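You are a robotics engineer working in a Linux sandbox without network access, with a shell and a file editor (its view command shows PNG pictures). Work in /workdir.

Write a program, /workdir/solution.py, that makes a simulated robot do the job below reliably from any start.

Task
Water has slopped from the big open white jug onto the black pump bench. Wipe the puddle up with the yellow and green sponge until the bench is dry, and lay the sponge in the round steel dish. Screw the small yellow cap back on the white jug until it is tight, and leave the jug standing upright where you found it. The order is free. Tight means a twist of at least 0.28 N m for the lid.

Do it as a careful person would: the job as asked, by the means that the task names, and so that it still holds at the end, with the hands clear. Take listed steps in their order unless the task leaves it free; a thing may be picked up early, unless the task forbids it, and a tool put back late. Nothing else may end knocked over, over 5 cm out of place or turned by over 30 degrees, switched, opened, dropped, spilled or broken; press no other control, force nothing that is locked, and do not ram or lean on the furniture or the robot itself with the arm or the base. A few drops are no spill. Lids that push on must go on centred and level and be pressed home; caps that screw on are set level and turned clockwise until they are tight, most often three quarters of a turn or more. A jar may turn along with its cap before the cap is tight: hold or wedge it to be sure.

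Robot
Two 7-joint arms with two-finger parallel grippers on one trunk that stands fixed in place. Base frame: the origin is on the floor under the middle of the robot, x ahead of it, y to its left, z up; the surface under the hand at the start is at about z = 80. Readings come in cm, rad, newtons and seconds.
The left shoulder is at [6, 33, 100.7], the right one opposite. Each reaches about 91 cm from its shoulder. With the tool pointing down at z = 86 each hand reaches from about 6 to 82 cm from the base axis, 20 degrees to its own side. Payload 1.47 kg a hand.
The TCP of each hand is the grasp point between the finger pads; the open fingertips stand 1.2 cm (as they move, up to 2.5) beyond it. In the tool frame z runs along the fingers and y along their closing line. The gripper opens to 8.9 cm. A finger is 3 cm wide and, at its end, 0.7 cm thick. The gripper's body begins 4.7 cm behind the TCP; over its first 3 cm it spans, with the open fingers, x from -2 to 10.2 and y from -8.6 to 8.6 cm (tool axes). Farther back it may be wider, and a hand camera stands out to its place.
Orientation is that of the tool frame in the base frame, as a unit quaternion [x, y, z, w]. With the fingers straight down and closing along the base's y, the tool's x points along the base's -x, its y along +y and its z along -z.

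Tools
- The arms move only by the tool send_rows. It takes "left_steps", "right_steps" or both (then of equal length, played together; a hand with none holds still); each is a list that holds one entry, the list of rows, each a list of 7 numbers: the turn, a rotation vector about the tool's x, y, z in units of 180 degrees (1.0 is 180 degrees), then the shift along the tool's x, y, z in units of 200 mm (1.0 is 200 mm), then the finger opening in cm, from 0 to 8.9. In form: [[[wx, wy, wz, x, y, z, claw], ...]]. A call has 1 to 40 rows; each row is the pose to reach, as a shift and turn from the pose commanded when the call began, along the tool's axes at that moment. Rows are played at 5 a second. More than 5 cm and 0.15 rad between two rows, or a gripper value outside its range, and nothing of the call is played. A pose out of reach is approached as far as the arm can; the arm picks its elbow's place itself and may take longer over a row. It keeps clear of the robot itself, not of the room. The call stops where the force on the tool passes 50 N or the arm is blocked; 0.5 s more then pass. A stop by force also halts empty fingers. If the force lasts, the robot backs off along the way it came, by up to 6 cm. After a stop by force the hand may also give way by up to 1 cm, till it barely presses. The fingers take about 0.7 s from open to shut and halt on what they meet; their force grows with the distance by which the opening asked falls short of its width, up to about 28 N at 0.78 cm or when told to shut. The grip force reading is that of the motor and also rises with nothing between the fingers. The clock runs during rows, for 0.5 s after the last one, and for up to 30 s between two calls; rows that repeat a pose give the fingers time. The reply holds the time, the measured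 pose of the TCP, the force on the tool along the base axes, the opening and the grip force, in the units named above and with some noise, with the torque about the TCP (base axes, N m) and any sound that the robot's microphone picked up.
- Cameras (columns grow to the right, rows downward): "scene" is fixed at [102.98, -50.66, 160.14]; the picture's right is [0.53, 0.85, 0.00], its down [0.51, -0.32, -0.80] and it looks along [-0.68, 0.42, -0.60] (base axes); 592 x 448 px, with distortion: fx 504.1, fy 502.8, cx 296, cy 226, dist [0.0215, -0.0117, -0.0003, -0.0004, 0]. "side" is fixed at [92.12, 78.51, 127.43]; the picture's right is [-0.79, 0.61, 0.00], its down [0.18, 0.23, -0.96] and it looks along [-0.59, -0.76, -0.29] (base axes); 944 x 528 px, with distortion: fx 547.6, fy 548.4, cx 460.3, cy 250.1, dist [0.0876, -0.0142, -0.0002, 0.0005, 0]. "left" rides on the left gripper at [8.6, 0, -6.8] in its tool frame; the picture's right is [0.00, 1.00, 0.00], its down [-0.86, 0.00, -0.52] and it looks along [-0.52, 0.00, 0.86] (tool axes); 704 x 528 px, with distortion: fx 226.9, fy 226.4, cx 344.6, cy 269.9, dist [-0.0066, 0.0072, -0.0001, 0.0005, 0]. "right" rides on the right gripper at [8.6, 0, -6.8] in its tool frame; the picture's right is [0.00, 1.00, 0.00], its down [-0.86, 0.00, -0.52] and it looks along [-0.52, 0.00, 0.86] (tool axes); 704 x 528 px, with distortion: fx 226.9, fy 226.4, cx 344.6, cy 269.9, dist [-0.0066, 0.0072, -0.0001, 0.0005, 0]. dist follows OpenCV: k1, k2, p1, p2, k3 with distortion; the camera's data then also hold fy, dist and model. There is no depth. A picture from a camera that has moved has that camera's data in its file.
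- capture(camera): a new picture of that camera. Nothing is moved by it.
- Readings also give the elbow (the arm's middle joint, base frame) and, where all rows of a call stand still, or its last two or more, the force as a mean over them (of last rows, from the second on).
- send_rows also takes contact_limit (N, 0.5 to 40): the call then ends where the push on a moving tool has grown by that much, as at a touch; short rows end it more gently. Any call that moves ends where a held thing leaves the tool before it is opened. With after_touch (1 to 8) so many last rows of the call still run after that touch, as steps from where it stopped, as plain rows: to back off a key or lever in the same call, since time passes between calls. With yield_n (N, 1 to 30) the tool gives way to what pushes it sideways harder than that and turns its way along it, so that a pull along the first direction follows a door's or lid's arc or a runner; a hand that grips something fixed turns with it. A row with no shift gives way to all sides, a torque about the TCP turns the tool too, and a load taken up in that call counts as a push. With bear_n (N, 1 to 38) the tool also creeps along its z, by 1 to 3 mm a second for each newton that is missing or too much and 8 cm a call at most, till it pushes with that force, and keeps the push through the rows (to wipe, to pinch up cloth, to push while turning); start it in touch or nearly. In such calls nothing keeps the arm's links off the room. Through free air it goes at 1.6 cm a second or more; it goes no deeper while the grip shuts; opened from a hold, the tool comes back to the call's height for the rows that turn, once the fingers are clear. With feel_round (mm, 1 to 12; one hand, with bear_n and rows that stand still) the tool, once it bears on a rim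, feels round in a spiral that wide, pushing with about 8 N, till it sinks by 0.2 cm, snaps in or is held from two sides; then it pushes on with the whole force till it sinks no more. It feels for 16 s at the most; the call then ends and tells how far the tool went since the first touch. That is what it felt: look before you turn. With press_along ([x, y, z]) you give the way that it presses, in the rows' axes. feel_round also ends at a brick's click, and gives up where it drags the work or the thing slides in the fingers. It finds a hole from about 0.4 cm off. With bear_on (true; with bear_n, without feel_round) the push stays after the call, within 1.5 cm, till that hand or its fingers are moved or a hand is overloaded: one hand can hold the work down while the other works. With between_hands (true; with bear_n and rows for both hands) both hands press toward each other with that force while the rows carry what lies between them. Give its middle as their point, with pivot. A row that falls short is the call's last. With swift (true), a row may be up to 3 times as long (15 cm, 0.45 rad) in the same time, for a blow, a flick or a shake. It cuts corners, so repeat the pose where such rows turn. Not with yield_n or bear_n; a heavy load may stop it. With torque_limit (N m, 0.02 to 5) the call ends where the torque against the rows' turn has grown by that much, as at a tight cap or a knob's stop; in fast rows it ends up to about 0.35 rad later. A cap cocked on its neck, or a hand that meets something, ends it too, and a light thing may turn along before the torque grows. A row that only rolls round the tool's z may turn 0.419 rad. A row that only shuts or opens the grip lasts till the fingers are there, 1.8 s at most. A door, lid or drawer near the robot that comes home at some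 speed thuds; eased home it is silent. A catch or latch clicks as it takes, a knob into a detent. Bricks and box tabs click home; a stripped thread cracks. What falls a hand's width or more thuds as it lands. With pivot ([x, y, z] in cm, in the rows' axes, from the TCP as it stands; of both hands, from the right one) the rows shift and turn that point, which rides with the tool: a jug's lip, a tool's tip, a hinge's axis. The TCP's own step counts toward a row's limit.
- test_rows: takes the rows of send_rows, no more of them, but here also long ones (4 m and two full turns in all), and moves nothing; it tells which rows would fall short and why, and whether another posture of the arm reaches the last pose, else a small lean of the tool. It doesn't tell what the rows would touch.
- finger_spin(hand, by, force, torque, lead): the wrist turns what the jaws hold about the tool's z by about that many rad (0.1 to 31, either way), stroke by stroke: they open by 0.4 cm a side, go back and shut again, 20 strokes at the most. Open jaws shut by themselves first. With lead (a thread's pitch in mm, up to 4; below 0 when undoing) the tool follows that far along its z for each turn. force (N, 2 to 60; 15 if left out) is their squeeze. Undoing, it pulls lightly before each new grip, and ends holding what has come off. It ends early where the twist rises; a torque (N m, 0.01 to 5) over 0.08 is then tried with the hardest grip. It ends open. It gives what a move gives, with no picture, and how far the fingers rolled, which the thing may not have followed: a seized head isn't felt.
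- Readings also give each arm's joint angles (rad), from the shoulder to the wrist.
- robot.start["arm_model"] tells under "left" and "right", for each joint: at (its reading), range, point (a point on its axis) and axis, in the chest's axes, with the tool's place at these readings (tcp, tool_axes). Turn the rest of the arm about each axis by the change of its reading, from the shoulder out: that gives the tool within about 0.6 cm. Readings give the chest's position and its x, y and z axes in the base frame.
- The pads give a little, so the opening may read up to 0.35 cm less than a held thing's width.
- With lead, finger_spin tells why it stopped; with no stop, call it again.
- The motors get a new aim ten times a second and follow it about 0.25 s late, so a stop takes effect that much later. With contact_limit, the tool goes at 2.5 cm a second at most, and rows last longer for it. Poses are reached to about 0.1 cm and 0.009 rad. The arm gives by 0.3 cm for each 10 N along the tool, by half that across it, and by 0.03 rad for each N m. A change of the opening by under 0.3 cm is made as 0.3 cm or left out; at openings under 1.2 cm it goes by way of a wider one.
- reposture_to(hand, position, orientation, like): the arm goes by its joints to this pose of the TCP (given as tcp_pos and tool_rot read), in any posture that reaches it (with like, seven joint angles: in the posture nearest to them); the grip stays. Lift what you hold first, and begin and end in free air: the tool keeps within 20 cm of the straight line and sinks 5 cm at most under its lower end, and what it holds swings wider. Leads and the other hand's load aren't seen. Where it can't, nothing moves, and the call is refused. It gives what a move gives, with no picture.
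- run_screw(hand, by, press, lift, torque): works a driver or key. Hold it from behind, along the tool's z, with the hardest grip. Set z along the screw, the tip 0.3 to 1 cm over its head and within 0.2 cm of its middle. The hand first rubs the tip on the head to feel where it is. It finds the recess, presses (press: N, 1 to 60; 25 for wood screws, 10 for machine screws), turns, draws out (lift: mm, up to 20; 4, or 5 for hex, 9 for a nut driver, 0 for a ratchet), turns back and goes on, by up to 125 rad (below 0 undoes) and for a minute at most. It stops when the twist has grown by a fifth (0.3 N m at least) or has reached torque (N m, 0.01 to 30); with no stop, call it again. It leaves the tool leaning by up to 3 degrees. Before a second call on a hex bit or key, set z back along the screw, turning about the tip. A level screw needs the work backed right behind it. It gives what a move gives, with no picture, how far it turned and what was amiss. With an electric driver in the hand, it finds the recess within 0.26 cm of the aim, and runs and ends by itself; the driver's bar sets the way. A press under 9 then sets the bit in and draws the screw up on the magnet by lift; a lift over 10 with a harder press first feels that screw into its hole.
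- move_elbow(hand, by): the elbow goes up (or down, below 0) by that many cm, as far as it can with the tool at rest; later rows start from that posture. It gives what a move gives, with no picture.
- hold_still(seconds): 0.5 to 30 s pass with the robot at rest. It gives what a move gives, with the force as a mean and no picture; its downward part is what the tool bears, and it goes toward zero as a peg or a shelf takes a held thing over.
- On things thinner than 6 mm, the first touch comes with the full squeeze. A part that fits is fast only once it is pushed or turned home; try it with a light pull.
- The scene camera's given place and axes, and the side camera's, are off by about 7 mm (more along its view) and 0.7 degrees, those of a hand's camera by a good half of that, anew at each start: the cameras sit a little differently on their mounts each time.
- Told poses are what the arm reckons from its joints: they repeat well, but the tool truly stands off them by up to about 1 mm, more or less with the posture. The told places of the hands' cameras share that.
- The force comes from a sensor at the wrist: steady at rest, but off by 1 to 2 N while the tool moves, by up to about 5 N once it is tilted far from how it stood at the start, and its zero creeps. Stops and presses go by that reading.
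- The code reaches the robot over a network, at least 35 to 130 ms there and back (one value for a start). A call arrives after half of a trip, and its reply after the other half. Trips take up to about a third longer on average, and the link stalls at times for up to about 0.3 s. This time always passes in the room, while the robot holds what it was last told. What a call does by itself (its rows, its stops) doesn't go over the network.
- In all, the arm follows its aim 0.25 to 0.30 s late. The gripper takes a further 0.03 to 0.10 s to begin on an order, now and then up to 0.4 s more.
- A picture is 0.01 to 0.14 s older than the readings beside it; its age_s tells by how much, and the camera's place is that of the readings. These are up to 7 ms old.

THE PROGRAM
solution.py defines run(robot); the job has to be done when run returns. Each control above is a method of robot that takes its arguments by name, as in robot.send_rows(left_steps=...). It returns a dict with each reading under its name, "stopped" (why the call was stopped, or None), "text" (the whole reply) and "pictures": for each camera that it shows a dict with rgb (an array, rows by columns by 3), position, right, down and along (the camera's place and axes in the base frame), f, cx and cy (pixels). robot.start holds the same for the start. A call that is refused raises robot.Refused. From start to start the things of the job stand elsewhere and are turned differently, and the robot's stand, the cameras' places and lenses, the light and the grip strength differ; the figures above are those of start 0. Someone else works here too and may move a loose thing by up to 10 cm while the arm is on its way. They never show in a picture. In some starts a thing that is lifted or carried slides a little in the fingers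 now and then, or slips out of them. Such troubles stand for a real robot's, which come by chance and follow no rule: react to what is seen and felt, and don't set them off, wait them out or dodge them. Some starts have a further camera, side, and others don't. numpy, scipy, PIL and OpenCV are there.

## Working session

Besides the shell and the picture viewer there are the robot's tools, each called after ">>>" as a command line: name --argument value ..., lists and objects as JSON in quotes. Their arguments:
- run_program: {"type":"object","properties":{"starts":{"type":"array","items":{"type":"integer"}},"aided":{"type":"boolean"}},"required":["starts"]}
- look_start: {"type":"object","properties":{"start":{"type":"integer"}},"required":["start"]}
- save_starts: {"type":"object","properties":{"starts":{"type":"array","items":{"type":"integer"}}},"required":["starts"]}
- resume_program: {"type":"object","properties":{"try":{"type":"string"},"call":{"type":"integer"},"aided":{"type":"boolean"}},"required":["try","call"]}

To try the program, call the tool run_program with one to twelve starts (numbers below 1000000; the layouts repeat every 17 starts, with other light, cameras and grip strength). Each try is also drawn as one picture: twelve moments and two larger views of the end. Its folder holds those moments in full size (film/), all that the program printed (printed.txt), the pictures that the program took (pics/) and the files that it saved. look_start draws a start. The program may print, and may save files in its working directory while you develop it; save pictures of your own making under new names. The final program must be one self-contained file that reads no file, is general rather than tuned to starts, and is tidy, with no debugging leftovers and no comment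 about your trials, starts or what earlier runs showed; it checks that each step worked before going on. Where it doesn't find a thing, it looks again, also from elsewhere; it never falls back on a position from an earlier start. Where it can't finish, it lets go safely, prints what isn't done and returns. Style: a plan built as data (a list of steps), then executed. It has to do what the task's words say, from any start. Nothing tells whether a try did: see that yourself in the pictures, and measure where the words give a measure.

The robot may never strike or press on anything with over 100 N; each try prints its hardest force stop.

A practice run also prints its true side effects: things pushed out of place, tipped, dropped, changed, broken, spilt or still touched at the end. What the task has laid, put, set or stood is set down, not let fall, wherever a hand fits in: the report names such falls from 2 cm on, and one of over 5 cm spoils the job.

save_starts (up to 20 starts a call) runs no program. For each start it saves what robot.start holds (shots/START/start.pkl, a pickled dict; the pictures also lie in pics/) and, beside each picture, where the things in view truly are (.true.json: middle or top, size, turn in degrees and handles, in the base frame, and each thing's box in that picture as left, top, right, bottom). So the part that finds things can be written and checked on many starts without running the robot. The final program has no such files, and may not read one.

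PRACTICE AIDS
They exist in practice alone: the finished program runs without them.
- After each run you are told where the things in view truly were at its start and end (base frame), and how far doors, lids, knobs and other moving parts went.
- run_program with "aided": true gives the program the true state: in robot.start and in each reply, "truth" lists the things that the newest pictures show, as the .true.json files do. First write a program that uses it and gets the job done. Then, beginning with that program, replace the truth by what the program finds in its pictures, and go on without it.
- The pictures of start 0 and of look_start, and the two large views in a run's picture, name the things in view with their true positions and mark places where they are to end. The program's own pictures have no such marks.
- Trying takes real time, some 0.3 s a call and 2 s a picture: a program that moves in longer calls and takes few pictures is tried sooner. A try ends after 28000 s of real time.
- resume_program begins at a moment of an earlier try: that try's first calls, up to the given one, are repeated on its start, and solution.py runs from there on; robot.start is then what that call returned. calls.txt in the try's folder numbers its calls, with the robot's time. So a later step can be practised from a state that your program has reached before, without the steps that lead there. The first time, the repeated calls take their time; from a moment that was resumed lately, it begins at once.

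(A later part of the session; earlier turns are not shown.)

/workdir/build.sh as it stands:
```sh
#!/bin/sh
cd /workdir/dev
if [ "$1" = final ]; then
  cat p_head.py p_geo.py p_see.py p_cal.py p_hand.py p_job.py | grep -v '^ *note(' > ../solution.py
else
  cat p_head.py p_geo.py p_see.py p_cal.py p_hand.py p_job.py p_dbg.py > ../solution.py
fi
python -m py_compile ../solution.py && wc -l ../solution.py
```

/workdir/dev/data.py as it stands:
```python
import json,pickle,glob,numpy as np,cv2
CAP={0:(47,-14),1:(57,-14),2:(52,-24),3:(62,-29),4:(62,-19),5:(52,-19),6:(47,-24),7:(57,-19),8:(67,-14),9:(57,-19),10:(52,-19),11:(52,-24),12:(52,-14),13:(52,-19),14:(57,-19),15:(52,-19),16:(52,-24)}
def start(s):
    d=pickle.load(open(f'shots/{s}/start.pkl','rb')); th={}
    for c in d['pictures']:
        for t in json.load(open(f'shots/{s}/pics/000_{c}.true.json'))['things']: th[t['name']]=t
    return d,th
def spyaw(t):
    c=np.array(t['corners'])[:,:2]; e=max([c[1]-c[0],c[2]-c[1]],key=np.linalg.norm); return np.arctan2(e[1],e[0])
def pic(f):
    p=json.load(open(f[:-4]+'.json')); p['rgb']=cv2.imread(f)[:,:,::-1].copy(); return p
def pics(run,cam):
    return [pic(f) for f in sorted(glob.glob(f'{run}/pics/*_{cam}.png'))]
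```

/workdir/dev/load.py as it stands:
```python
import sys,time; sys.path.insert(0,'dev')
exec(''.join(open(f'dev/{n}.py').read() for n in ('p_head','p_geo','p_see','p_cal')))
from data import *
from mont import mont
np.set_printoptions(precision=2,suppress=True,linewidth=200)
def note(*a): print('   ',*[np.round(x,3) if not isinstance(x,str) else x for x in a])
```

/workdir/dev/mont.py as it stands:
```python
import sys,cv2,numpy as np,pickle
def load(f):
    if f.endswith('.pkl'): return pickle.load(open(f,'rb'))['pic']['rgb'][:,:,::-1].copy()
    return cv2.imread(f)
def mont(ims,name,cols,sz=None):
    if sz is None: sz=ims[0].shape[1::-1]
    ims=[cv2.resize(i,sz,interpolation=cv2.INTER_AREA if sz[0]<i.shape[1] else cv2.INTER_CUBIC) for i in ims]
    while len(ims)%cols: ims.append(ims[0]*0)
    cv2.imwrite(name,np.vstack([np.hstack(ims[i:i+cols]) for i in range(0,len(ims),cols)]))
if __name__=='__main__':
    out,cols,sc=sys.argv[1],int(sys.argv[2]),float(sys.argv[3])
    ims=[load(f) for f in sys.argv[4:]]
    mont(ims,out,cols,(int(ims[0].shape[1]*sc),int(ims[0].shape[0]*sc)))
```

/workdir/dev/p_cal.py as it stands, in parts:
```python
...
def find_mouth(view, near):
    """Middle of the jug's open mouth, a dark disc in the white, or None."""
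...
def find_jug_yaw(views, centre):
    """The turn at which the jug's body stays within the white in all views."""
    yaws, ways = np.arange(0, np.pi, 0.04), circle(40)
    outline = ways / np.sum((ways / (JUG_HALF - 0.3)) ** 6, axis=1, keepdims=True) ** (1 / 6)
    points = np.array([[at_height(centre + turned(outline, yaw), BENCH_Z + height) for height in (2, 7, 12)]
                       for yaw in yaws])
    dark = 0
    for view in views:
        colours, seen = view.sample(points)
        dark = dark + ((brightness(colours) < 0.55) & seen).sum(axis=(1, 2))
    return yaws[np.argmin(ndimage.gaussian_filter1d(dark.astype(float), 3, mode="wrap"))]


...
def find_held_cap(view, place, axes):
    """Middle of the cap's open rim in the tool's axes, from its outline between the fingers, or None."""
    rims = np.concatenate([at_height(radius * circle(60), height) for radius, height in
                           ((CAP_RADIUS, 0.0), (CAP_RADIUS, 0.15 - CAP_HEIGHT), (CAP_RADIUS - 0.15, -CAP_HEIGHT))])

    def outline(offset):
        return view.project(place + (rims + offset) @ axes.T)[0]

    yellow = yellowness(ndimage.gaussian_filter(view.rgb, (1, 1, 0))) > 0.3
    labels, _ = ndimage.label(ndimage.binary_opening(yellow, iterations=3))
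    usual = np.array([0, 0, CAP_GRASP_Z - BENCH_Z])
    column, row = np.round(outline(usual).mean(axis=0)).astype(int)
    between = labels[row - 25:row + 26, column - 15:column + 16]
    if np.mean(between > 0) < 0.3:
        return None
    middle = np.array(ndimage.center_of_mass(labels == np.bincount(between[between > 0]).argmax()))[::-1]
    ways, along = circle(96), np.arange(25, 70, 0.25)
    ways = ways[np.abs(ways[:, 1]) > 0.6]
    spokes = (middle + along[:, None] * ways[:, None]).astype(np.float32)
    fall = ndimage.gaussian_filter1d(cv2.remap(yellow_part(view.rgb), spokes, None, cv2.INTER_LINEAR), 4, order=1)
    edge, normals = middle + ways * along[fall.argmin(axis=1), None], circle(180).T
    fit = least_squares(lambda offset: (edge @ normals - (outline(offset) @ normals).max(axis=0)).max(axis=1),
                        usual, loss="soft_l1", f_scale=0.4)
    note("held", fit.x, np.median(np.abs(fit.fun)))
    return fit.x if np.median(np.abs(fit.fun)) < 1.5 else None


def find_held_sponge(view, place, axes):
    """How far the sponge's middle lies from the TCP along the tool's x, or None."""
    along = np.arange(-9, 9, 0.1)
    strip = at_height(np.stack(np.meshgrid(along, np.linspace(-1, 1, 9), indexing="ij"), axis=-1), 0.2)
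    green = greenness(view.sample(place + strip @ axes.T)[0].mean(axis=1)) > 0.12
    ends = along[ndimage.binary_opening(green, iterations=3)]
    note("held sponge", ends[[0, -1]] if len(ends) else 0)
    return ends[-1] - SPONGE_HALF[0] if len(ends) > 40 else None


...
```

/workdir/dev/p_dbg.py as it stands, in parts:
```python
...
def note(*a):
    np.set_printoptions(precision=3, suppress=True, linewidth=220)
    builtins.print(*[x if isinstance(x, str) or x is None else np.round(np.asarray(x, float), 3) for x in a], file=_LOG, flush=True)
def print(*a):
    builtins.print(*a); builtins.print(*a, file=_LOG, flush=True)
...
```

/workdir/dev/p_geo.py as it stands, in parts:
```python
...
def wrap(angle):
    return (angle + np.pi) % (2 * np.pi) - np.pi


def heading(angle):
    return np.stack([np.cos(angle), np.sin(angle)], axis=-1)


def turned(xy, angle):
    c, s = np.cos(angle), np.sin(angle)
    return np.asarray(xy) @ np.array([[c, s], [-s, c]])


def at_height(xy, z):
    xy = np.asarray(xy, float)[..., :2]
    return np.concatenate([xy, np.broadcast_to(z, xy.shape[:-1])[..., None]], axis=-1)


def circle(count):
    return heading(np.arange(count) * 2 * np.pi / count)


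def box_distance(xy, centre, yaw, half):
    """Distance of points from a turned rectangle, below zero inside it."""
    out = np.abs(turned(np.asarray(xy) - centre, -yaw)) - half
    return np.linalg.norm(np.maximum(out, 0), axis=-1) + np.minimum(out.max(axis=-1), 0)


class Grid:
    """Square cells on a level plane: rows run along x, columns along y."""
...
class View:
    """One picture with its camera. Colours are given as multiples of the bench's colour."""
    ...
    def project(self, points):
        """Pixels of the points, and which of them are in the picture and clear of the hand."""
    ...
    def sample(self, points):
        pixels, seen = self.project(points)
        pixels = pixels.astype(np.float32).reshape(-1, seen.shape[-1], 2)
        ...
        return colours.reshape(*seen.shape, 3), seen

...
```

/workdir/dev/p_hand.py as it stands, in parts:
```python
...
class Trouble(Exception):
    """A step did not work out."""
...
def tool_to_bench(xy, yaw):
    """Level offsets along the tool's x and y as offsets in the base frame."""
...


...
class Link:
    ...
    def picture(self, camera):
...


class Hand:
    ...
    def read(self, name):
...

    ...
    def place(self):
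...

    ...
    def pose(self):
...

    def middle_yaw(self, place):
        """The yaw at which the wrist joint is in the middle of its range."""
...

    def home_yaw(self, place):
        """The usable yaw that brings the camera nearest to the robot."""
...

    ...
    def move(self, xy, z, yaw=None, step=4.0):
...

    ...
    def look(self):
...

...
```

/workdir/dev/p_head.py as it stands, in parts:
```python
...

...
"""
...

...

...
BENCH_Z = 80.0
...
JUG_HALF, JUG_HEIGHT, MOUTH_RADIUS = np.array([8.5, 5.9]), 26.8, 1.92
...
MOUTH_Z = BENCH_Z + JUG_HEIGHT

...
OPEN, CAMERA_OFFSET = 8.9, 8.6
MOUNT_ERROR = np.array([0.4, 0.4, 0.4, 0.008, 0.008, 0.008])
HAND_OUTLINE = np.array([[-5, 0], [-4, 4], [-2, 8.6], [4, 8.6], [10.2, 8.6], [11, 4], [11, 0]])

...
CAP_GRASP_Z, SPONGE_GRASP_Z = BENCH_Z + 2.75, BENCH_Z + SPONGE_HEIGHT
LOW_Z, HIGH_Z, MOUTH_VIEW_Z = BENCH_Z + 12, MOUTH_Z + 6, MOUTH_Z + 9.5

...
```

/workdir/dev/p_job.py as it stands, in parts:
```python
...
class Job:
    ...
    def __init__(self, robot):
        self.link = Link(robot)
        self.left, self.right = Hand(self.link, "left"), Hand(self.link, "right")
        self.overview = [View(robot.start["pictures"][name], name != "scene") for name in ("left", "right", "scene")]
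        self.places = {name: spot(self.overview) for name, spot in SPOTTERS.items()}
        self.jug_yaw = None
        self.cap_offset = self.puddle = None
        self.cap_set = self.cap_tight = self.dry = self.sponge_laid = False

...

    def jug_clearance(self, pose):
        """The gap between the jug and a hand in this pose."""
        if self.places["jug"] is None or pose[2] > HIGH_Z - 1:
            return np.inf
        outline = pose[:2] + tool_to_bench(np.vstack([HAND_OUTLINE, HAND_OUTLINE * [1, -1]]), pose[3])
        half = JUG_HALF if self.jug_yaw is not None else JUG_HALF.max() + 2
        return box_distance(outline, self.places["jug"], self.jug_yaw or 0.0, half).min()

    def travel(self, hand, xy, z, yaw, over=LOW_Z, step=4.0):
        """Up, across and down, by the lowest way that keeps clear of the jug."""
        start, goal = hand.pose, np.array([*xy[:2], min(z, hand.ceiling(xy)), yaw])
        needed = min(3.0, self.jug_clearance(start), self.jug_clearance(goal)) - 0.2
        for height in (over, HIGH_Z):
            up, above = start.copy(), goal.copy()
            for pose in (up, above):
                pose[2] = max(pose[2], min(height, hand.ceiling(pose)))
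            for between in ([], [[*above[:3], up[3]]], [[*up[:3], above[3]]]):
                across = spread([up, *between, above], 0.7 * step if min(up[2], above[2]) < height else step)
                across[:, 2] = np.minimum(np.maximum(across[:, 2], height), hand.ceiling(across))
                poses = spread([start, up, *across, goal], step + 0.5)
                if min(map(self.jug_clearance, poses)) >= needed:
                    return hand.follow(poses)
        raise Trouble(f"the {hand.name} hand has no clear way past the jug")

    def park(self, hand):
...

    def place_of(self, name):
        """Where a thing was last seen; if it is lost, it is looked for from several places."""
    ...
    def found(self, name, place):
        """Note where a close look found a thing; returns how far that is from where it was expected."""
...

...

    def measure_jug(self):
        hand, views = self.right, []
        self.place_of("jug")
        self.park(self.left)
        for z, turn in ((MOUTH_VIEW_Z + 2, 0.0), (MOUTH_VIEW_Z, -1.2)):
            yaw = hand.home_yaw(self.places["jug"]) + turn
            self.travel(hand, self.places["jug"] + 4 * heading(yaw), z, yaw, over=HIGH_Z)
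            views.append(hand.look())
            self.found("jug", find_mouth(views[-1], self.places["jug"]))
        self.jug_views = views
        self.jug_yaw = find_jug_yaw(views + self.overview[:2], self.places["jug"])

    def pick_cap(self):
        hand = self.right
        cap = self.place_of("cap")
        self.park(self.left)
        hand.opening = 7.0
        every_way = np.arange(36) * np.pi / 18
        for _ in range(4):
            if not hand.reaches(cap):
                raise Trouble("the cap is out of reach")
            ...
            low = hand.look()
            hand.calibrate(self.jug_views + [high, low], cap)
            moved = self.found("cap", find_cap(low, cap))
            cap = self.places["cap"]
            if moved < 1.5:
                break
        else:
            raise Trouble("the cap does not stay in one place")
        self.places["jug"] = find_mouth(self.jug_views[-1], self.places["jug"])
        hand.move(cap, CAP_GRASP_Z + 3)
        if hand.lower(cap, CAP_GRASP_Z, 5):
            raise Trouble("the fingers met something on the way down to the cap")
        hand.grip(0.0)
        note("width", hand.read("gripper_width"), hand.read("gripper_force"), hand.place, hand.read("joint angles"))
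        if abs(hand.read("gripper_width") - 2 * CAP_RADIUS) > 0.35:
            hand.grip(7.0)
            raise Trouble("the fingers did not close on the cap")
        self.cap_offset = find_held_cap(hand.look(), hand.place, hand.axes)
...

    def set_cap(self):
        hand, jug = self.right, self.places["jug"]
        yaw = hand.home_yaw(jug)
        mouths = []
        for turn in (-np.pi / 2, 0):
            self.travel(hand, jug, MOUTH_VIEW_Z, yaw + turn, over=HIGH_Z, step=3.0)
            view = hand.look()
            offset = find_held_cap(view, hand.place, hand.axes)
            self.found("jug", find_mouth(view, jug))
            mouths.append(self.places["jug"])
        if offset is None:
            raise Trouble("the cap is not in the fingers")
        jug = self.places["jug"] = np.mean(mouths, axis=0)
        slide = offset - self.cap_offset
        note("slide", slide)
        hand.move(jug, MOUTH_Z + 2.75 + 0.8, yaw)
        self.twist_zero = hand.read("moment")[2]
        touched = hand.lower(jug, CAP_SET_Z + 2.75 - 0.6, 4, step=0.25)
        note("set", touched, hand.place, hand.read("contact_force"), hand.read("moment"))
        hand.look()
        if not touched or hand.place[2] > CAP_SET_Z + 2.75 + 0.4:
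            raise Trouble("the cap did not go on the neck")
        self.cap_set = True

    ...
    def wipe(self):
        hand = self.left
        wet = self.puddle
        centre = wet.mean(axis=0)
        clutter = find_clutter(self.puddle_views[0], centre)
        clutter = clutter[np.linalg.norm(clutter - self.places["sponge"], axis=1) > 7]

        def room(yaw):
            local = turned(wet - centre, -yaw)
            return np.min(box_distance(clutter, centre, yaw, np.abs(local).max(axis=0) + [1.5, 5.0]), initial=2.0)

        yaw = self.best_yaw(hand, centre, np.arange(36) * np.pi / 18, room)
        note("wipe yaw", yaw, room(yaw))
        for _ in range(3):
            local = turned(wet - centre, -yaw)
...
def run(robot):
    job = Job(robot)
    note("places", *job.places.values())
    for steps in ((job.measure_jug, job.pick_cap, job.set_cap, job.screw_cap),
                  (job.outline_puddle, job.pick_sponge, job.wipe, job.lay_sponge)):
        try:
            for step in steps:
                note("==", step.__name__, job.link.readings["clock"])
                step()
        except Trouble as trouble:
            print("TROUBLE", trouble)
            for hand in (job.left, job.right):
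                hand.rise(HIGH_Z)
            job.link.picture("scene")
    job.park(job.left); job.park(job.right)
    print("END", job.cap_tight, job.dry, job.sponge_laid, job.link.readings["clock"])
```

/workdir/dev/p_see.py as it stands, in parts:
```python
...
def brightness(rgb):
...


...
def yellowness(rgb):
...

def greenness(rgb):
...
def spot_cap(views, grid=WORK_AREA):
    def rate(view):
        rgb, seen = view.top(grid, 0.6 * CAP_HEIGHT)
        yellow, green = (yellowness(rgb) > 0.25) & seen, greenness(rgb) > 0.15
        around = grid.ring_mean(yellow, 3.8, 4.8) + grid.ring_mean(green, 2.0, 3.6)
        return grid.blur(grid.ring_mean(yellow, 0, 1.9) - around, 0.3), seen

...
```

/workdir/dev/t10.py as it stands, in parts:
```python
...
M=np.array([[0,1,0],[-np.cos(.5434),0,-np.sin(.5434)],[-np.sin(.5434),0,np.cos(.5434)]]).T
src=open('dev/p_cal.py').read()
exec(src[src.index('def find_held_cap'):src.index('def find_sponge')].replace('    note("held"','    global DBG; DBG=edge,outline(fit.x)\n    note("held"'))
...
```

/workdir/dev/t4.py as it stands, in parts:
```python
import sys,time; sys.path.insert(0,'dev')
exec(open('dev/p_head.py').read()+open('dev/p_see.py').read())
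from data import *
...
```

>>> run_program --starts '[0,1,4]' --aided true

```text
start 0: the program ran to its end; ended at 91 s after 53 calls; force stops 0; side effects: water jug/cap is still touched; picture: runs/010_start0/film.png
truly, at the start (base frame, cm): sponge middle [30.9, 7.8, 81.6]; steel parts dish middle [48.6, 39.5, 82.1], turned -147.0 degrees; water jug middle [49.3, -43.8, 93.4], turned 4.0 degrees
truly, at the end (base frame, cm): sponge middle [49.2, 39.8, 83.0]; steel parts dish middle [48.6, 39.5, 82.1], turned -147.0 degrees; water jug middle [49.3, -43.8, 93.4], turned 4.0 degrees; lid middle [28.0, -39.9, 122.3], turned 50.0 degrees
truly, parts that move: pump outlet clamp screw turns from 0 (shut) to 720 (open) degrees: 630 at the start, 630 to 630 on the way, 630 at the end; gauge coupler first cam lever turns from 0 (shut) to 125 (open) degrees: 0 at the start, 0 to 0 on the way, 0 at the end; gauge coupler second cam lever turns from 0 (shut) to 125 (open) degrees: 0 at the start, 0 to 0 on the way, 0 at the end; test valve lever turns from 0 (shut) to 90 (open) degrees: 0 at the start, 0 to 0 on the way, 0 at the end; spare clamp screw turns from 0 (shut) to 720 (open) degrees: 0 at the start, 0 to 0 on the way, 0 at the end; spare clamp screw turns from 0 (shut) to 720 (open) degrees: 0 at the start, 0 to 0 on the way, 0 at the end; dust cap second cam lever turns from 0 (shut) to 125 (open) degrees: -0 at the start, -0 to -0 on the way, -0 at the end; gauge needle turns from 0 (shut) to 270 (open) degrees: 0 at the start, 0 to 0 on the way, 0 at the end
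TROUBLE the jug is not to be seen where it was
END False True True 91.3

start 1: the program ran to its end; ended at 83 s after 53 calls; force stops 0; side effects: water jug/cap is still touched; picture: runs/010_start1/film.png
truly, at the start (base frame, cm): sponge middle [42.3, -4.6, 81.6]; steel parts dish middle [54.4, 29.1, 82.1], turned 110.0 degrees; water jug middle [47.0, -31.3, 93.4], turned -166.0 degrees
truly, at the end (base frame, cm): sponge middle [55.1, 29.4, 83.0]; steel parts dish middle [54.4, 29.1, 82.1], turned 110.0 degrees; water jug middle [47.0, -31.3, 93.4], turned -166.0 degrees; lid middle [27.9, -39.9, 122.9], turned 140.0 degrees
truly, parts that move: pump outlet clamp screw turns from 0 (shut) to 720 (open) degrees: 630 at the start, 630 to 630 on the way, 630 at the end; gauge coupler first cam lever turns from 0 (shut) to 125 (open) degrees: 0 at the start, 0 to 0 on the way, 0 at the end; gauge coupler second cam lever turns from 0 (shut) to 125 (open) degrees: 0 at the start, 0 to 0 on the way, 0 at the end; test valve lever turns from 0 (shut) to 90 (open) degrees: 0 at the start, 0 to 0 on the way, 0 at the end; spare clamp screw turns from 0 (shut) to 720 (open) degrees: 0 at the start, 0 to 0 on the way, 0 at the end; spare clamp screw turns from 0 (shut) to 720 (open) degrees: 0 at the start, 0 to 0 on the way, 0 at the end; dust cap second cam lever turns from 0 (shut) to 125 (open) degrees: -0 at the start, -0 to -0 on the way, -0 at the end; dust cap first cam lever turns from 0 (shut) to 125 (open) degrees: -0 at the start, -0 to -0 on the way, -0 at the end
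TROUBLE the jug is not to be seen where it was
END False True True 83.1

start 4: the program ran to its end; ended at 54 s after 32 calls; force stops 0; side effects: water jug/cap is still touched; sponge was laid on the spill, not wiped over it; picture: runs/010_start4/film.png
truly, at the start (base frame, cm): sponge middle [53.3, -14.2, 81.6]; steel parts dish middle [55.4, 41.7, 82.1], turned 131.0 degrees; water jug middle [51.7, -30.0, 93.4], turned -10.0 degrees
truly, at the end (base frame, cm): sponge middle [53.3, -14.2, 81.6]; steel parts dish middle [55.4, 41.7, 82.1], turned 131.0 degrees; water jug middle [51.6, -30.5, 93.4], turned -8.0 degrees; lid middle [28.1, -39.9, 122.5], turned -141.0 degrees
truly, parts that move: gauge coupler first cam lever turns from 0 (shut) to 125 (open) degrees: 0 at the start, 0 to 0 on the way, 0 at the end; gauge coupler second cam lever turns from 0 (shut) to 125 (open) degrees: 0 at the start, 0 to 0 on the way, 0 at the end; test valve lever turns from 0 (shut) to 90 (open) degrees: 0 at the start, 0 to 0 on the way, 0 at the end; pump outlet clamp screw turns from 0 (shut) to 720 (open) degrees: 630 at the start, 630 to 630 on the way, 630 at the end; spare clamp screw turns from 0 (shut) to 720 (open) degrees: 0 at the start, 0 to 0 on the way, 0 at the end; dust cap second cam lever turns from 0 (shut) to 125 (open) degrees: -0 at the start, -0 to -0 on the way, -0 at the end; dust cap first cam lever turns from 0 (shut) to 125 (open) degrees: -0 at the start, -0 to -0 on the way, -0 at the end; gauge needle turns from 0 (shut) to 270 (open) degrees: 0 at the start, 0 to 0 on the way, 0 at the end
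TROUBLE the jug is not to be seen where it was
TROUBLE the fingers met something on the way down to the sponge
END False False False 53.5
```

```bash
cd /workdir; cat runs/010_start0/log.txt; echo; cat runs/010_start4/log.txt
```

```text
places [ 48.8 -44.8] [ 47.2 -14.4] [31.2  6.8] [44.4  8.8] [48.8 38.8]
== measure_jug 0.0
  [3] pic right [51.91, -47.29, 118.24] ('sponge', [30.9, 7.8, 81.6], None, None) ('steel ', [48.6, 39.5, 82.1], -147.0, 0) ('water ', [49.3, -43.8, 93.4], 4.0, 0)
mouth [ 48.948 -44.206] 1.0 1.948 0.931
  [5] pic right [47.88, -48.03, 116.33]
mouth [ 48.866 -43.479] 1.0 1.806 0.861
== pick_cap 9.3
  [7] pic right [47.21, -14.37, 104.06] ('lid', [47.0, -14.0, 81.1], 90.0, 0)
cap [ 47.35  -14.554] 2.47 1.0
cap yaw -0.0 1.5 14.048
  [9] pic right [47.41, -14.53, 89.02]
mount right [ 0.433 -0.08  -0.04   0.009  0.003 -0.001]
cap [ 46.94  -13.999] 2.409 1.0
mouth [ 49.392 -43.365] 1.0 1.797 0.833
width 4.76 28.3 [ 46.95 -13.95  82.79] [ 1.131  0.202 -0.7    2.29   0.204  0.707 -2.855]
  [13] pic right [46.95, -13.95, 82.79]
  [15] pic right [46.91, -13.92, 92.01] ('lid', [47.0, -14.0, 90.3], 90.0, 0)
== set_cap 23.5
  [17] pic right [49.53, -43.36, 116.29] ('lid', [49.5, -43.4, 114.6], -35.0, 0)
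held [-0.163 -0.04   2.892] 0.12
mouth [ 49.723 -43.232] 1.0 1.816 0.431
TROUBLE the jug is not to be seen where it was
  [18] pic scene None
== outline_puddle 29.1
  [21] pic left [38.43, 9.81, 109.94] ('lid', [28.0, -39.9, 122.3], 50.0, 0)
  [23] pic left [45.9, 10.19, 97.99]
mount left [-0.239  0.302 -0.765 -0.001 -0.001  0.   ]
== pick_sponge 37.8
  [25] pic left [31.21, 6.72, 102.06]
sponge [31.079  7.82 ] [6.464 9.507] 8.653
  [27] pic left [31.04, 7.83, 90.02]
sponge [30.92   7.958] [6.46 9.59] 8.531
sponge yaw 1.72 inf
width 4.84 7.9 [30.96  7.87 83.37] [ 0.552 -0.154  0.243  2.634  0.054  0.661 -0.665]
== wipe 52.0
wipe yaw 0.175 -3.928
  [33] t=58.4 stopped in row 9 (left hand): the force on the tool changed by as much as was asked; the commanded pose now lies on the row's line, as far along as th
touch 1.0 [44.63  5.43 83.61]
  [34] pic left [44.63, 5.43, 83.61] ('sponge', [44.5, 5.4, 81.7], None, None)
held sponge [-2.6  5.1]
wipe [43.1  14.27 83.24] [ 0.2 -3.2  4.1] None
wipe [44.17 14.68 83.15] [-3.1 -2.   5.2] None
wipe [46.1   6.1  83.18] [-1.   3.2  4.9] None
wipe [44.73  5.27 83.24] [2.1 1.7 4. ] None
wipe [42.89 14.12 83.17] [ 0.5 -3.7  4.9] None
wipe [44.13 14.67 83.13] [-3.3 -1.9  5.5] None
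wipe [46.12  6.07 83.15] [-0.5  3.5  5. ] None
  [43] pic left [49.02, 10.26, 95.84] ('sponge', [48.9, 10.2, 93.7], None, None)
held sponge [-2.3  5.2]
remains [0. 0. 0.]
left wet 0.0
== lay_sponge 74.4
  [45] pic left [48.97, 38.75, 105.92] ('sponge', [48.8, 38.7, 103.8], None, None)
dish [47.8  39.55] [48.76 39.59] 7.595 0.597
  [47] pic left [48.78, 39.67, 93.01] ('sponge', [48.7, 39.6, 90.9], None, None)
dish [48.76 39.84] [48.728 39.578] 7.525 0.75
held sponge [-2.5  5.2]
  [49] t=84.7 stopped in row 13 (left hand): the force on the tool changed by as much as was asked; the commanded pose now lies on the row's line, as far along as t
dish touch 1.0 [49.4  39.97 85.03]
  [52] pic left [49.33, 39.85, 100.03] ('sponge', [49.2, 39.8, 83.0], None, None)
sponge [49.356 39.881] [9.518 6.457] 30.964
END False True True 91.3

places [ 50.4 -29.6] [ 62.  -19.2] [ 53.2 -14.4] [58.8  4.4] [55.2 41.2]
== measure_jug 0.0
  [3] pic right [54.26, -30.94, 118.35] ('sponge', [53.3, -14.2, 81.6], None, None) ('steel ', [55.4, 41.7, 82.1], 131.0, 0) ('water ', [51.7, -30.0, 93.4], -10.0, 0) ('lid', [62.0, -19.0, 81.1], 90.0, 0)
mouth [ 51.242 -29.979] 1.0 1.891 0.958
  [5] pic right [51.36, -33.89, 116.32]
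mouth [ 51.487 -29.558] 1.0 1.759 0.556
== pick_cap 8.5
  [7] pic right [62.05, -19.18, 103.99]
cap [ 61.897 -18.956] 2.431 0.986
cap yaw -2.967 1.5 1.019
  [9] pic right [61.83, -19.0, 88.99]
mount right [ 0.043  0.089 -0.486 -0.004  0.001  0.003]
cap [ 61.933 -19.064] 2.429 1.0
mouth [ 51.615 -29.657] 1.0 1.888 0.639
width 4.68 28.0 [ 61.94 -19.12  82.81] [ 1.11   0.897 -1.131  1.709  0.895  1.141 -0.471]
  [13] pic right [61.94, -19.12, 82.81]
held [-0.112 -0.028  2.92 ] 0.279
  [15] pic right [61.95, -19.11, 92.01] ('lid', [62.0, -19.0, 90.3], 90.0, 1)
held [-0.172 -0.013  2.911] 0.355
== set_cap 23.1
  [17] pic right [51.49, -29.68, 116.21] ('lid', [51.6, -29.6, 114.5], 151.0, 1)
held [-0.067 -0.019  2.851] 0.12
mouth [ 51.852 -29.251] 1.0 1.754 0.528
TROUBLE the jug is not to be seen where it was
  [18] pic scene None
== outline_puddle 27.1
  [21] pic left [52.92, 5.09, 109.87] ('lid', [28.1, -39.9, 122.5], -141.0, 0)
  [23] pic left [60.26, 5.83, 98.06]
mount left [-0.209 -0.392  0.031 -0.002 -0.001 -0.001]
== pick_sponge 36.0
  [25] pic left [53.14, -14.4, 98.06]
sponge [ 53.457 -14.219] [9.508 6.565] 67.38
  [27] pic left [53.74, -13.97, 90.29] ('water ', [51.7, -30.1, 93.4], -10.0, 0)
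sponge [ 53.34  -14.139] [9.612 6.554] 67.38
sponge yaw 1.176 inf
  [29] t=45.5 stopped in row 3 (left hand): the force on the tool changed by as much as was asked; the commanded pose now lies on the row's line, as far along as th
TROUBLE the fingers met something on the way down to the sponge
  [31] pic scene None ('water ', [51.6, -30.5, 93.4], -8.0, 0)
END False False False 53.5
```

View /workdir/runs/010_start4/film.png

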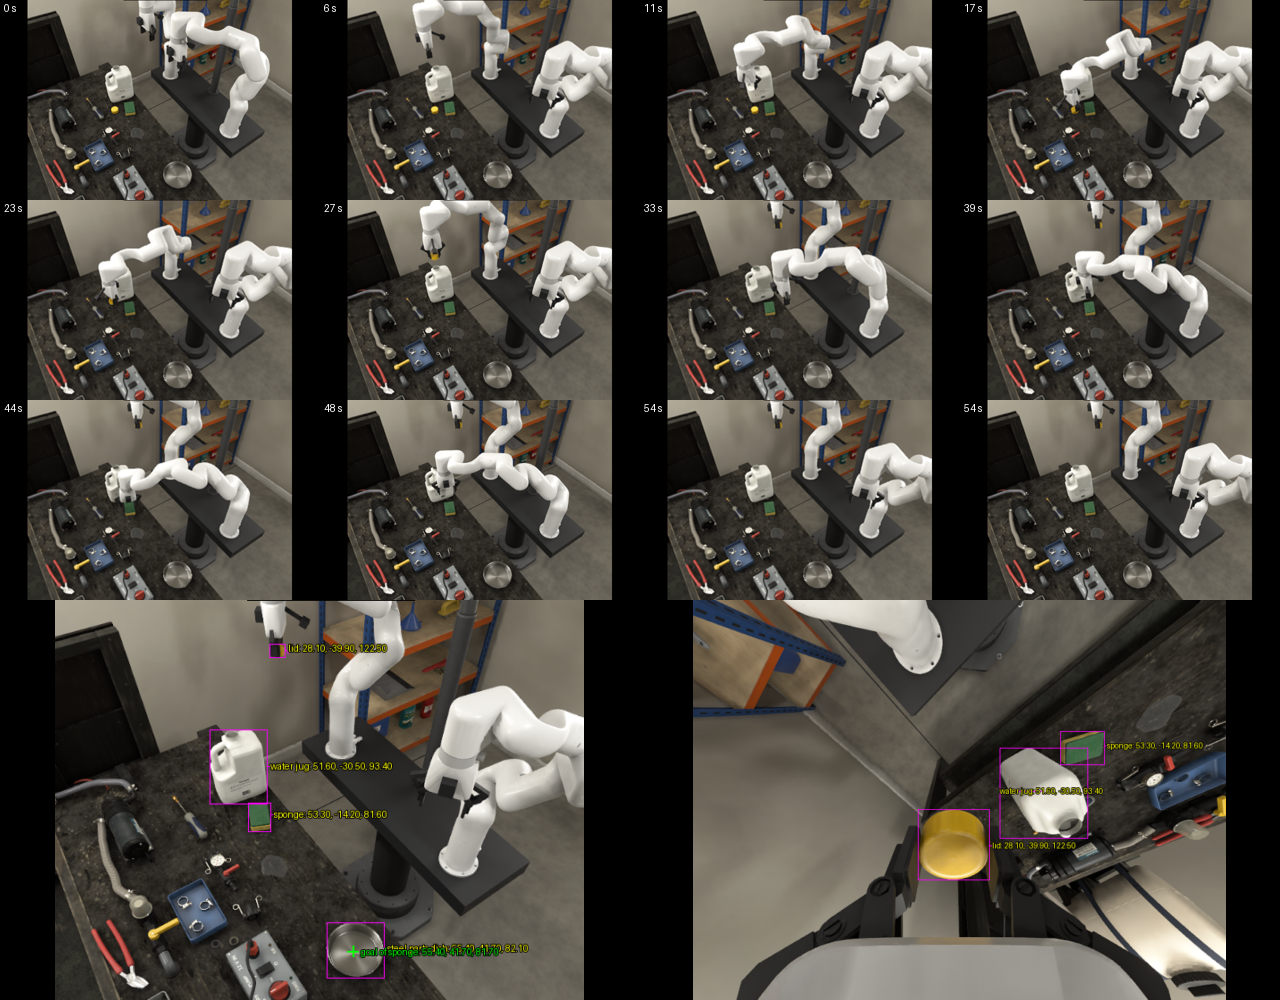

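```bash
cd /workdir; cat > dev/t11.py <<'E'
exec(open('dev/load.py').read())
ims=[]
for s,J in ((0,[49.3,-43.8]),(1,[47,-31.3]),(4,[51.7,-30])):
    P=pics(f'runs/010_start{s}','right')
    for p in (P[1],P[2],P[-1]):
        v=View(p,True); g=Grid(J,4,0.025)
        pix=v.project(at_height(g.xy,MOUTH_Z))[0].astype(np.float32)
        ims.append(cv2.remap(p['rgb'],pix,None,cv2.INTER_CUBIC)[:,:,::-1])
for s in (1,4,5):
    d,th=start(s); p=pics(f'runs/009_start{s}','right')[1]
    v=View(p,True); g=Grid(th['water jug']['centre'][:2],4,0.025)
    pix=v.project(at_height(g.xy,MOUTH_Z))[0].astype(np.float32)
    ims.append(cv2.remap(p['rgb'],pix,None,cv2.INTER_CUBIC)[:,:,::-1])
mont(ims,'pics/a.png',6)
E
python dev/t11.py
```

```text
(no output)
```

View /workdir/pics/a.png

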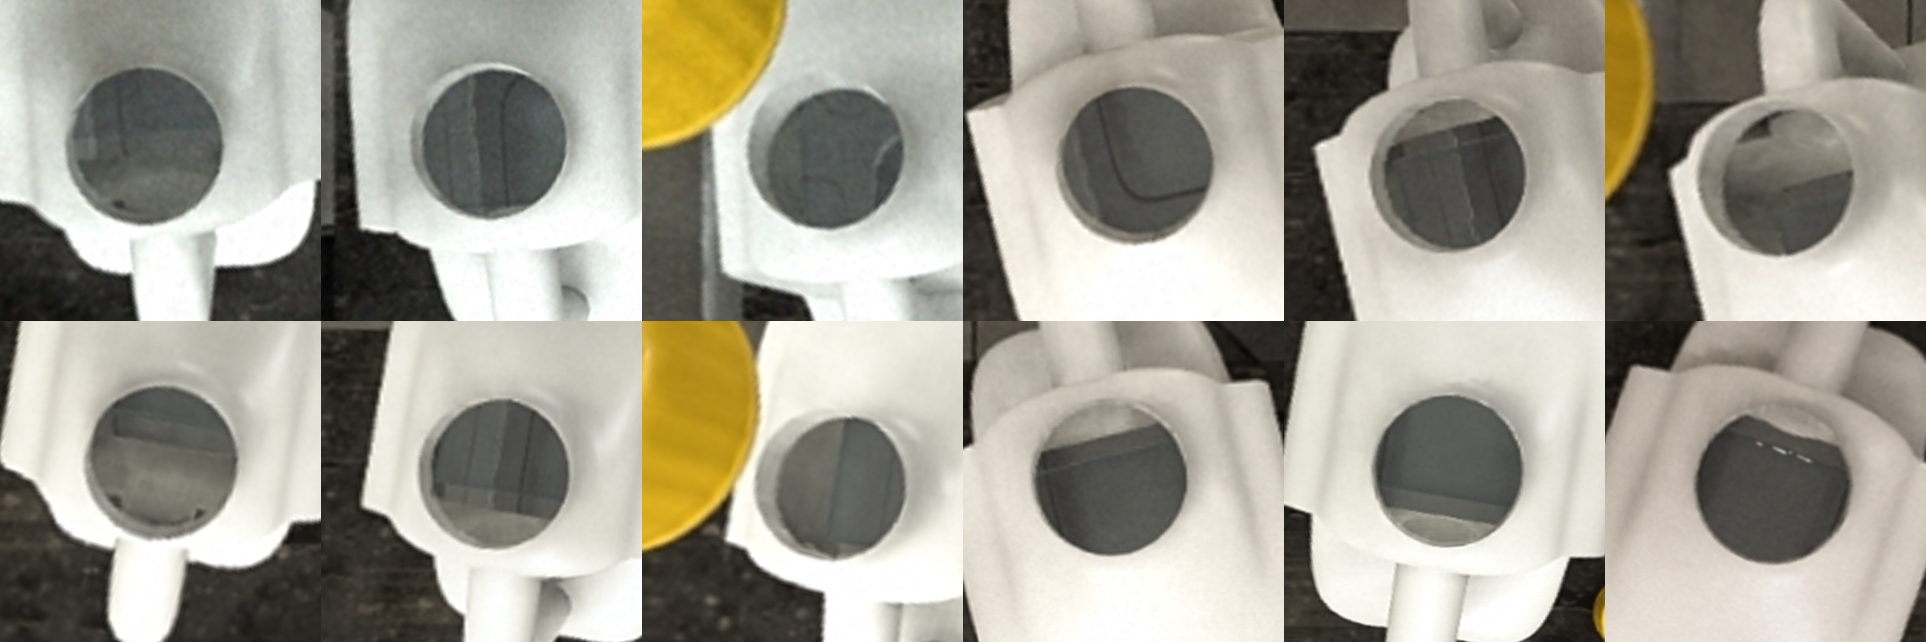

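```bash
cd /workdir; cat > dev/t12.py <<'E'
exec(open('dev/load.py').read())
def fy(views, centre,H,shrink):
    yaws, ways = np.arange(0, np.pi, 0.04), circle(40)
    outline = ways / np.sum((ways / (JUG_HALF - shrink)) ** 6, axis=1, keepdims=True) ** (1 / 6)
    points = np.array([[at_height(centre + turned(outline, yaw), BENCH_Z + height) for height in H] for yaw in yaws])
    dark = 0
    for view in views:
        colours, seen = view.sample(points)
        dark = dark + ((brightness(colours) < 0.55) & seen).sum(axis=(1, 2))
    return yaws[np.argmin(ndimage.gaussian_filter1d(dark.astype(float), 3, mode="wrap"))]
R=[]
for run,s in [('009',s) for s in (1,2,3,4,5,6,7,9,10,11,14)]+[('010',s) for s in (0,1,4)]:
    d,th=start(s); J=np.array(th['water jug']['centre'][:2])+[.3,-.3]; y=np.radians(th['water jug']['yaw'])
    V=[View(p,True) for p in pics(f'runs/{run}_start{s}','right')[1:3]]
    S=[View(d['pictures'][c],c in('left','right')) for c in ('left','right','scene')]
    R.append([np.degrees(wrap(2*(fy(VV,J,H,sh)-y))/2) for VV in (V,V+S[:2],V+S) for H,sh in (((2,7,12),.3),((2,7,12,16),.3),((2,7,12,16),-.3),((7,12,16,19),-.5))])
print(np.array(R).round(0))
E
python dev/t12.py
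```

```text
[[  2.   7.  -0.  11.  -0.  -0.  -5.  -9.  -0.  -0.   7.  11.]
 [ 12.   8.   1. -15.  10.   8.   5.  76.   5.   5.  10.   5.]
 [-17. -13.   1.  10.  -8.  -8.  -1.  10.  -8.  -8.  -1.  10.]
 [ 19.  19.   2.   6.   2.  -3.  -0.  -0.  -0.  -3.   2.   4.]
 [ -5.   6.   4.  13.  -5.  -5.  -7. -14.  -3.   2.  -3.  -5.]
 [ -2.  -7.  -2.  57.  -2.  -5.  -2.   9.  -2.  -5.  -5.  16.]
 [  3.   3.   1.  57.  -4.  -4.  -6. -17.  -6.  -6.  -6. -20.]
 [ -3.  -0.   6.  -0.  -3.  -0.   2.  -3.  16. -19.  -3.  -3.]
 [  5.   3.   0.   0.   3.   0.  -7. -72.  -7.  -7.  -7.   0.]
 [ 23.  14.   2.  -3.   9.   7.   2.  -3.   7.   7.   7.   2.]
 [ 10.   3.  -8. -15.   8.   3.  -6. -10.   8.   3.  -8. -10.]
 [ -4.  -4.   3.  14.  -2.  -2. -17. -51.  -5.  -4. -14. -28.]
 [ -3.  -3.  -7.  -9.  -3.  -3.  -9. -14.  -3.  -3.  -9.  -7.]
 [  9.   2.   2.  15.  -0.  -0.  -0. -23.  -0.  -0.   2. -28.]]
```

```bash
cd /workdir; cat > dev/t13.py <<'E'
exec(open('dev/load.py').read())
ims=[]
for s in (0,1,4):
  for f in sorted(glob.glob(f'runs/010_start{s}/pics/*_right.png'))[4:]:
    p=pic(f); v=View(p,True)
    print(f,(v.raw/np.maximum(v.rgb,1e-6))[100,100],v.raw[345,340],yellowness(v.rgb[340:350,335:345].mean((0,1))))
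    ims.append(p['rgb'][:,:,::-1])
mont(ims,'pics/a.png',4,(470,352))
E
python dev/t13.py
```

```text
runs/010_start0/pics/011_right.png [37.37 36.81 33.1 ] [28. 28. 23.] 0.036045823
runs/010_start0/pics/016_right.png [32.36 31.46 27.38] [244. 235. 205.] -0.020482277
runs/010_start0/pics/018_right.png [34.71 33.82 29.78] [202. 193. 165.] 0.02466691
runs/010_start0/pics/021_right.png [39.86 38.5  34.99] [166. 135.  39.] 0.52237004
runs/010_start1/pics/011_right.png [29.75 27.14 23.24] [43. 40. 34.] -0.01806329
runs/010_start1/pics/016_right.png [28.4  25.47 21.4 ] [123.  94.  34.] 0.44594783
runs/010_start1/pics/018_right.png [32.64 29.55 24.56] [127.  98.  36.] 0.4197849
runs/010_start1/pics/021_right.png [44.03 40.59 33.44] [144. 110.  34.] 0.46394402
runs/010_start4/pics/011_right.png [41.59 39.09 33.99] [17. 16. 13.] 0.1602939
runs/010_start4/pics/016_right.png [41.1  38.53 33.7 ] [160. 128.  38.] 0.49149424
runs/010_start4/pics/019_right.png [42.07 39.35 34.  ] [152. 119.  33.] 0.50166684
runs/010_start4/pics/021_right.png [56.54 53.66 41.9 ] [190. 150.  38.] 0.47680974
```

View /workdir/pics/a.png

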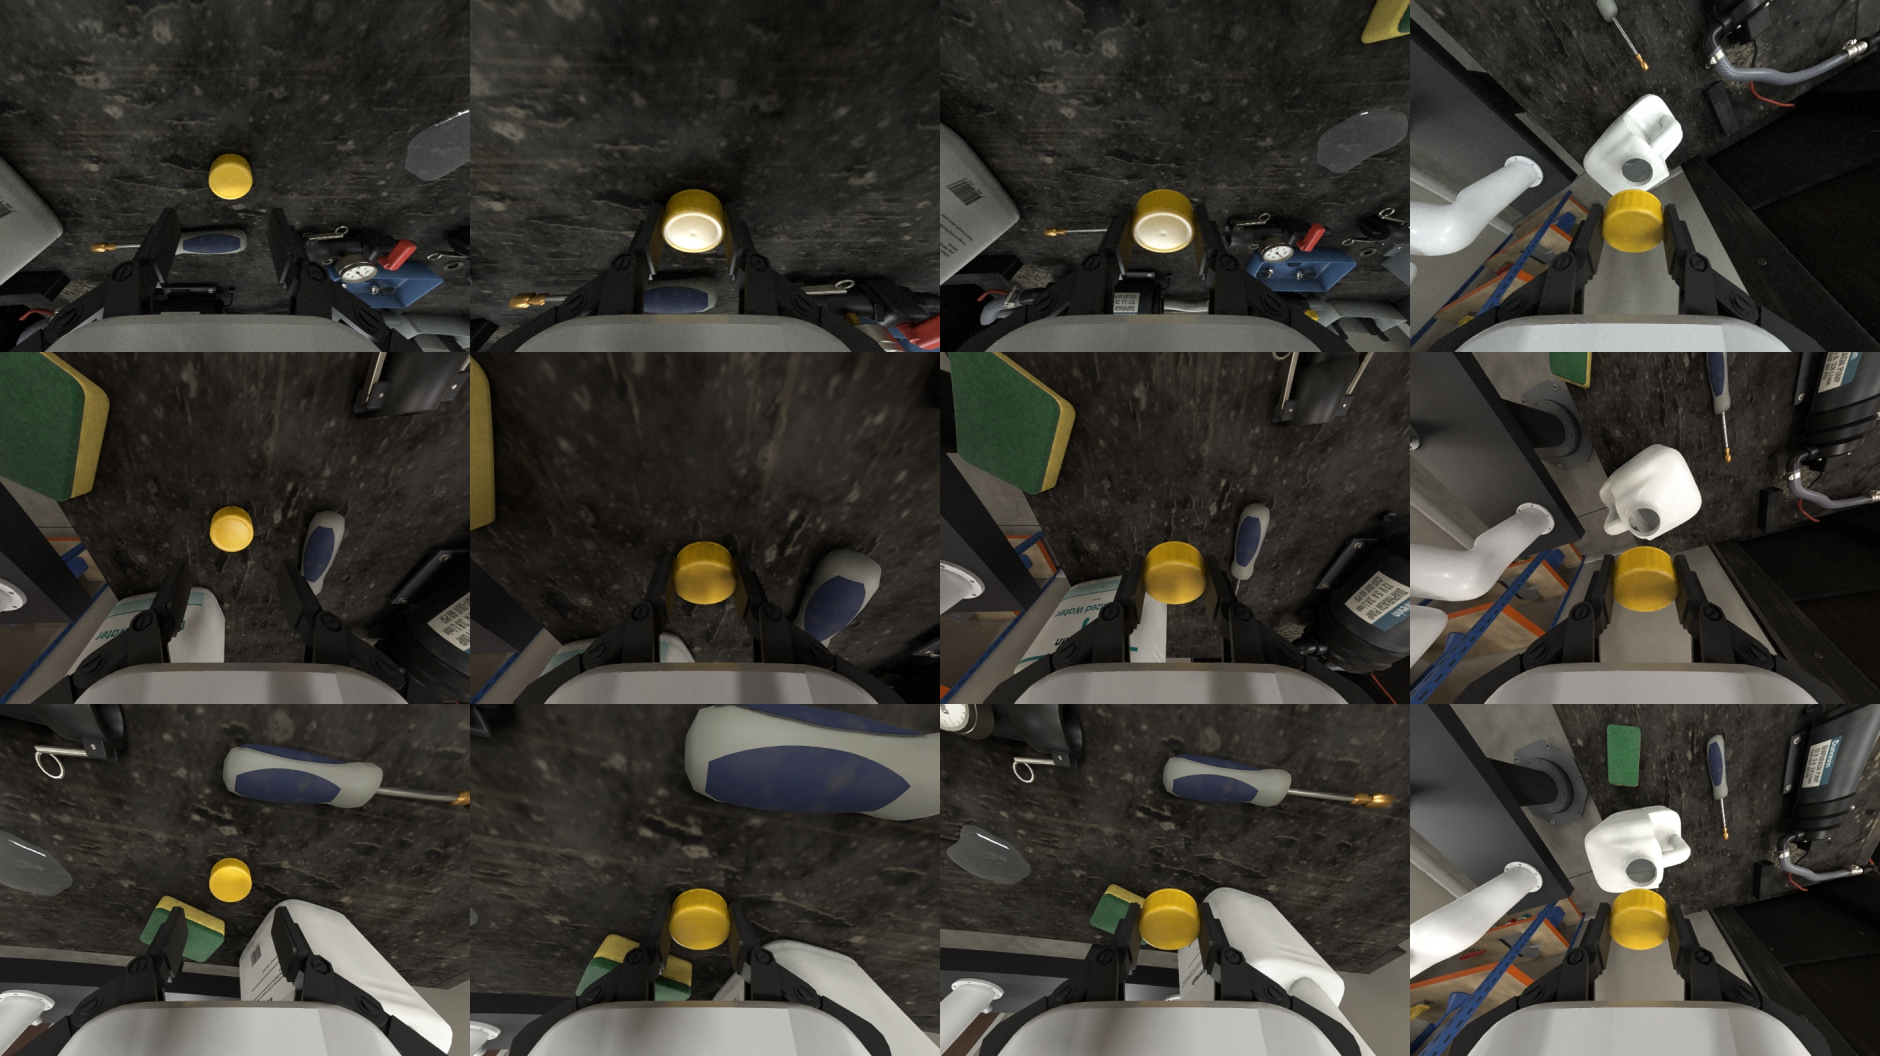

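```bash
cd /workdir; python - <<'E'
import re
def sub(f,a,b,n=1):
    s=open(f).read(); assert a in s,(f,a); open(f,'w').write(s.replace(a,b) if n==0 else s.replace(a,b,n))
f='dev/p_cal.py'
s=open(f).read()
a=s.index("    yellow = yellowness(ndimage.gaussian_filter(view.rgb"); b=s.index("    ways = ways[np.abs(ways[:, 1]) > 0.6]")
s=s[:a]+'''    usual = np.array([0, 0, CAP_GRASP_Z - BENCH_Z])
    middle, ways, along = outline(usual).mean(axis=0), circle(96), np.arange(15, 85, 0.25)
'''+s[b:]
s=s.replace("(JUG_HALF - 0.3)) ** 6","(JUG_HALF + 0.3)) ** 6").replace("for height in (2, 7, 12)]","for height in (2, 7, 12, 16)]")
s=s.replace('indexing="ij"), axis=-1), 0.2)','indexing="ij"), axis=-1), 1.2)')
open(f,'w').write(s)
sub('dev/p_see.py','''        yellow, green = (yellowness(rgb) > 0.25) & seen, greenness(rgb) > 0.15
''','''        yellow, green = ndimage.binary_fill_holes((yellowness(rgb) > 0.25) & seen), greenness(rgb) > 0.15
''')
sub('dev/p_head.py','HAND_OUTLINE = np.array([[-5, 0], [-4, 4], [-2, 8.6], [4, 8.6], [10.2, 8.6], [11, 4], [11, 0]])','HAND_CORNERS = np.array([[-4.5, 0], [-3.5, 4], [-2, 8.6], [3, 8.6], [11, 5.5], [11, 0]])')
f='dev/p_job.py'
s=open(f).read()
a=s.index("    def jug_clearance"); b=s.index("    def travel")
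s=s[:a]+'''    def jug_clearance(self, pose):
        """The gap between the jug and a hand in this pose."""
        if self.jug is None or pose[2] > HIGH_Z - 1:
            return np.inf
        edge = np.linspace(HAND_CORNERS[:-1], HAND_CORNERS[1:], 6).reshape(-1, 2)
        outline = pose[:2] + tool_to_bench(np.vstack([edge, edge * [1, -1]]), pose[3])
        return box_distance(outline, self.jug, self.jug_yaw, JUG_HALF - 2).min() - 2

'''+s[b:]
s=s.replace("        self.jug_yaw = None\n","        self.jug, self.jug_yaw = self.places[\"jug\"], 0.0\n")
a=s.index("    def measure_jug"); b=s.index("    def pick_cap")
s=s[:a]+'''    def look_into_jug(self, turn):
        """A picture with the camera straight above the jug's mouth."""
        hand, jug = self.right, self.place_of("jug")
        for _ in range(3):
            yaw = hand.middle_yaw(jug) + turn
            self.travel(hand, jug + CAMERA_OFFSET * heading(yaw), MOUTH_VIEW_Z, yaw, over=HIGH_Z)
            view = hand.look()
            self.found("jug", find_mouth(view, jug))
            jug = self.jug = self.places["jug"]
            if np.linalg.norm(view.place[:2] - jug) < 1.5:
                return view
        raise Trouble("the jug does not stay in one place")

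    def measure_jug(self):
        self.park(self.left)
        self.jug_views = [self.look_into_jug(turn) for turn in (np.pi / 2, -np.pi / 2)]
        self.jug_yaw = find_jug_yaw(self.jug_views, self.jug)
        note("jug yaw", np.degrees(self.jug_yaw))

'''+s[b:]
s=s.replace('''        self.places["jug"] = find_mouth(self.jug_views[-1], self.places["jug"])
''','''        [find_mouth(view, self.jug) for view in self.jug_views]
''')
a=s.index("    def set_cap"); b=s.index("        hand.move(jug, MOUTH_Z + 2.75 + 0.8, yaw)")
s=s[:a]+'''    def set_cap(self):
        hand = self.right
        mouths = []
        for turn in (-np.pi / 2, np.pi / 2):
            view = self.look_into_jug(turn)
            offset = find_held_cap(view, hand.place, hand.axes)
            mouths.append(self.jug)
        if offset is None:
            raise Trouble("the cap is not in the fingers")
        jug = self.jug = np.mean(mouths, axis=0)
        note("jug", jug)
        yaw = hand.home_yaw(jug)
        hand.move(jug, MOUTH_VIEW_Z, yaw)
'''+s[b:]
s=s.replace('''        clutter = clutter[np.linalg.norm(clutter - self.places["sponge"], axis=1) > 7]
''','''        clutter = clutter[(np.linalg.norm(clutter - self.places["sponge"], axis=1) > 7) & (cKDTree(wet).query(clutter)[0] > 1.5)]
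''')
s=s.replace('''            print("TROUBLE", trouble)
''','''            print("TROUBLE", trouble)
            job.link.picture("right"); job.link.picture("left")
''')
open(f,'w').write(s)
E
./build.sh
```

```text
938 ../solution.py
```

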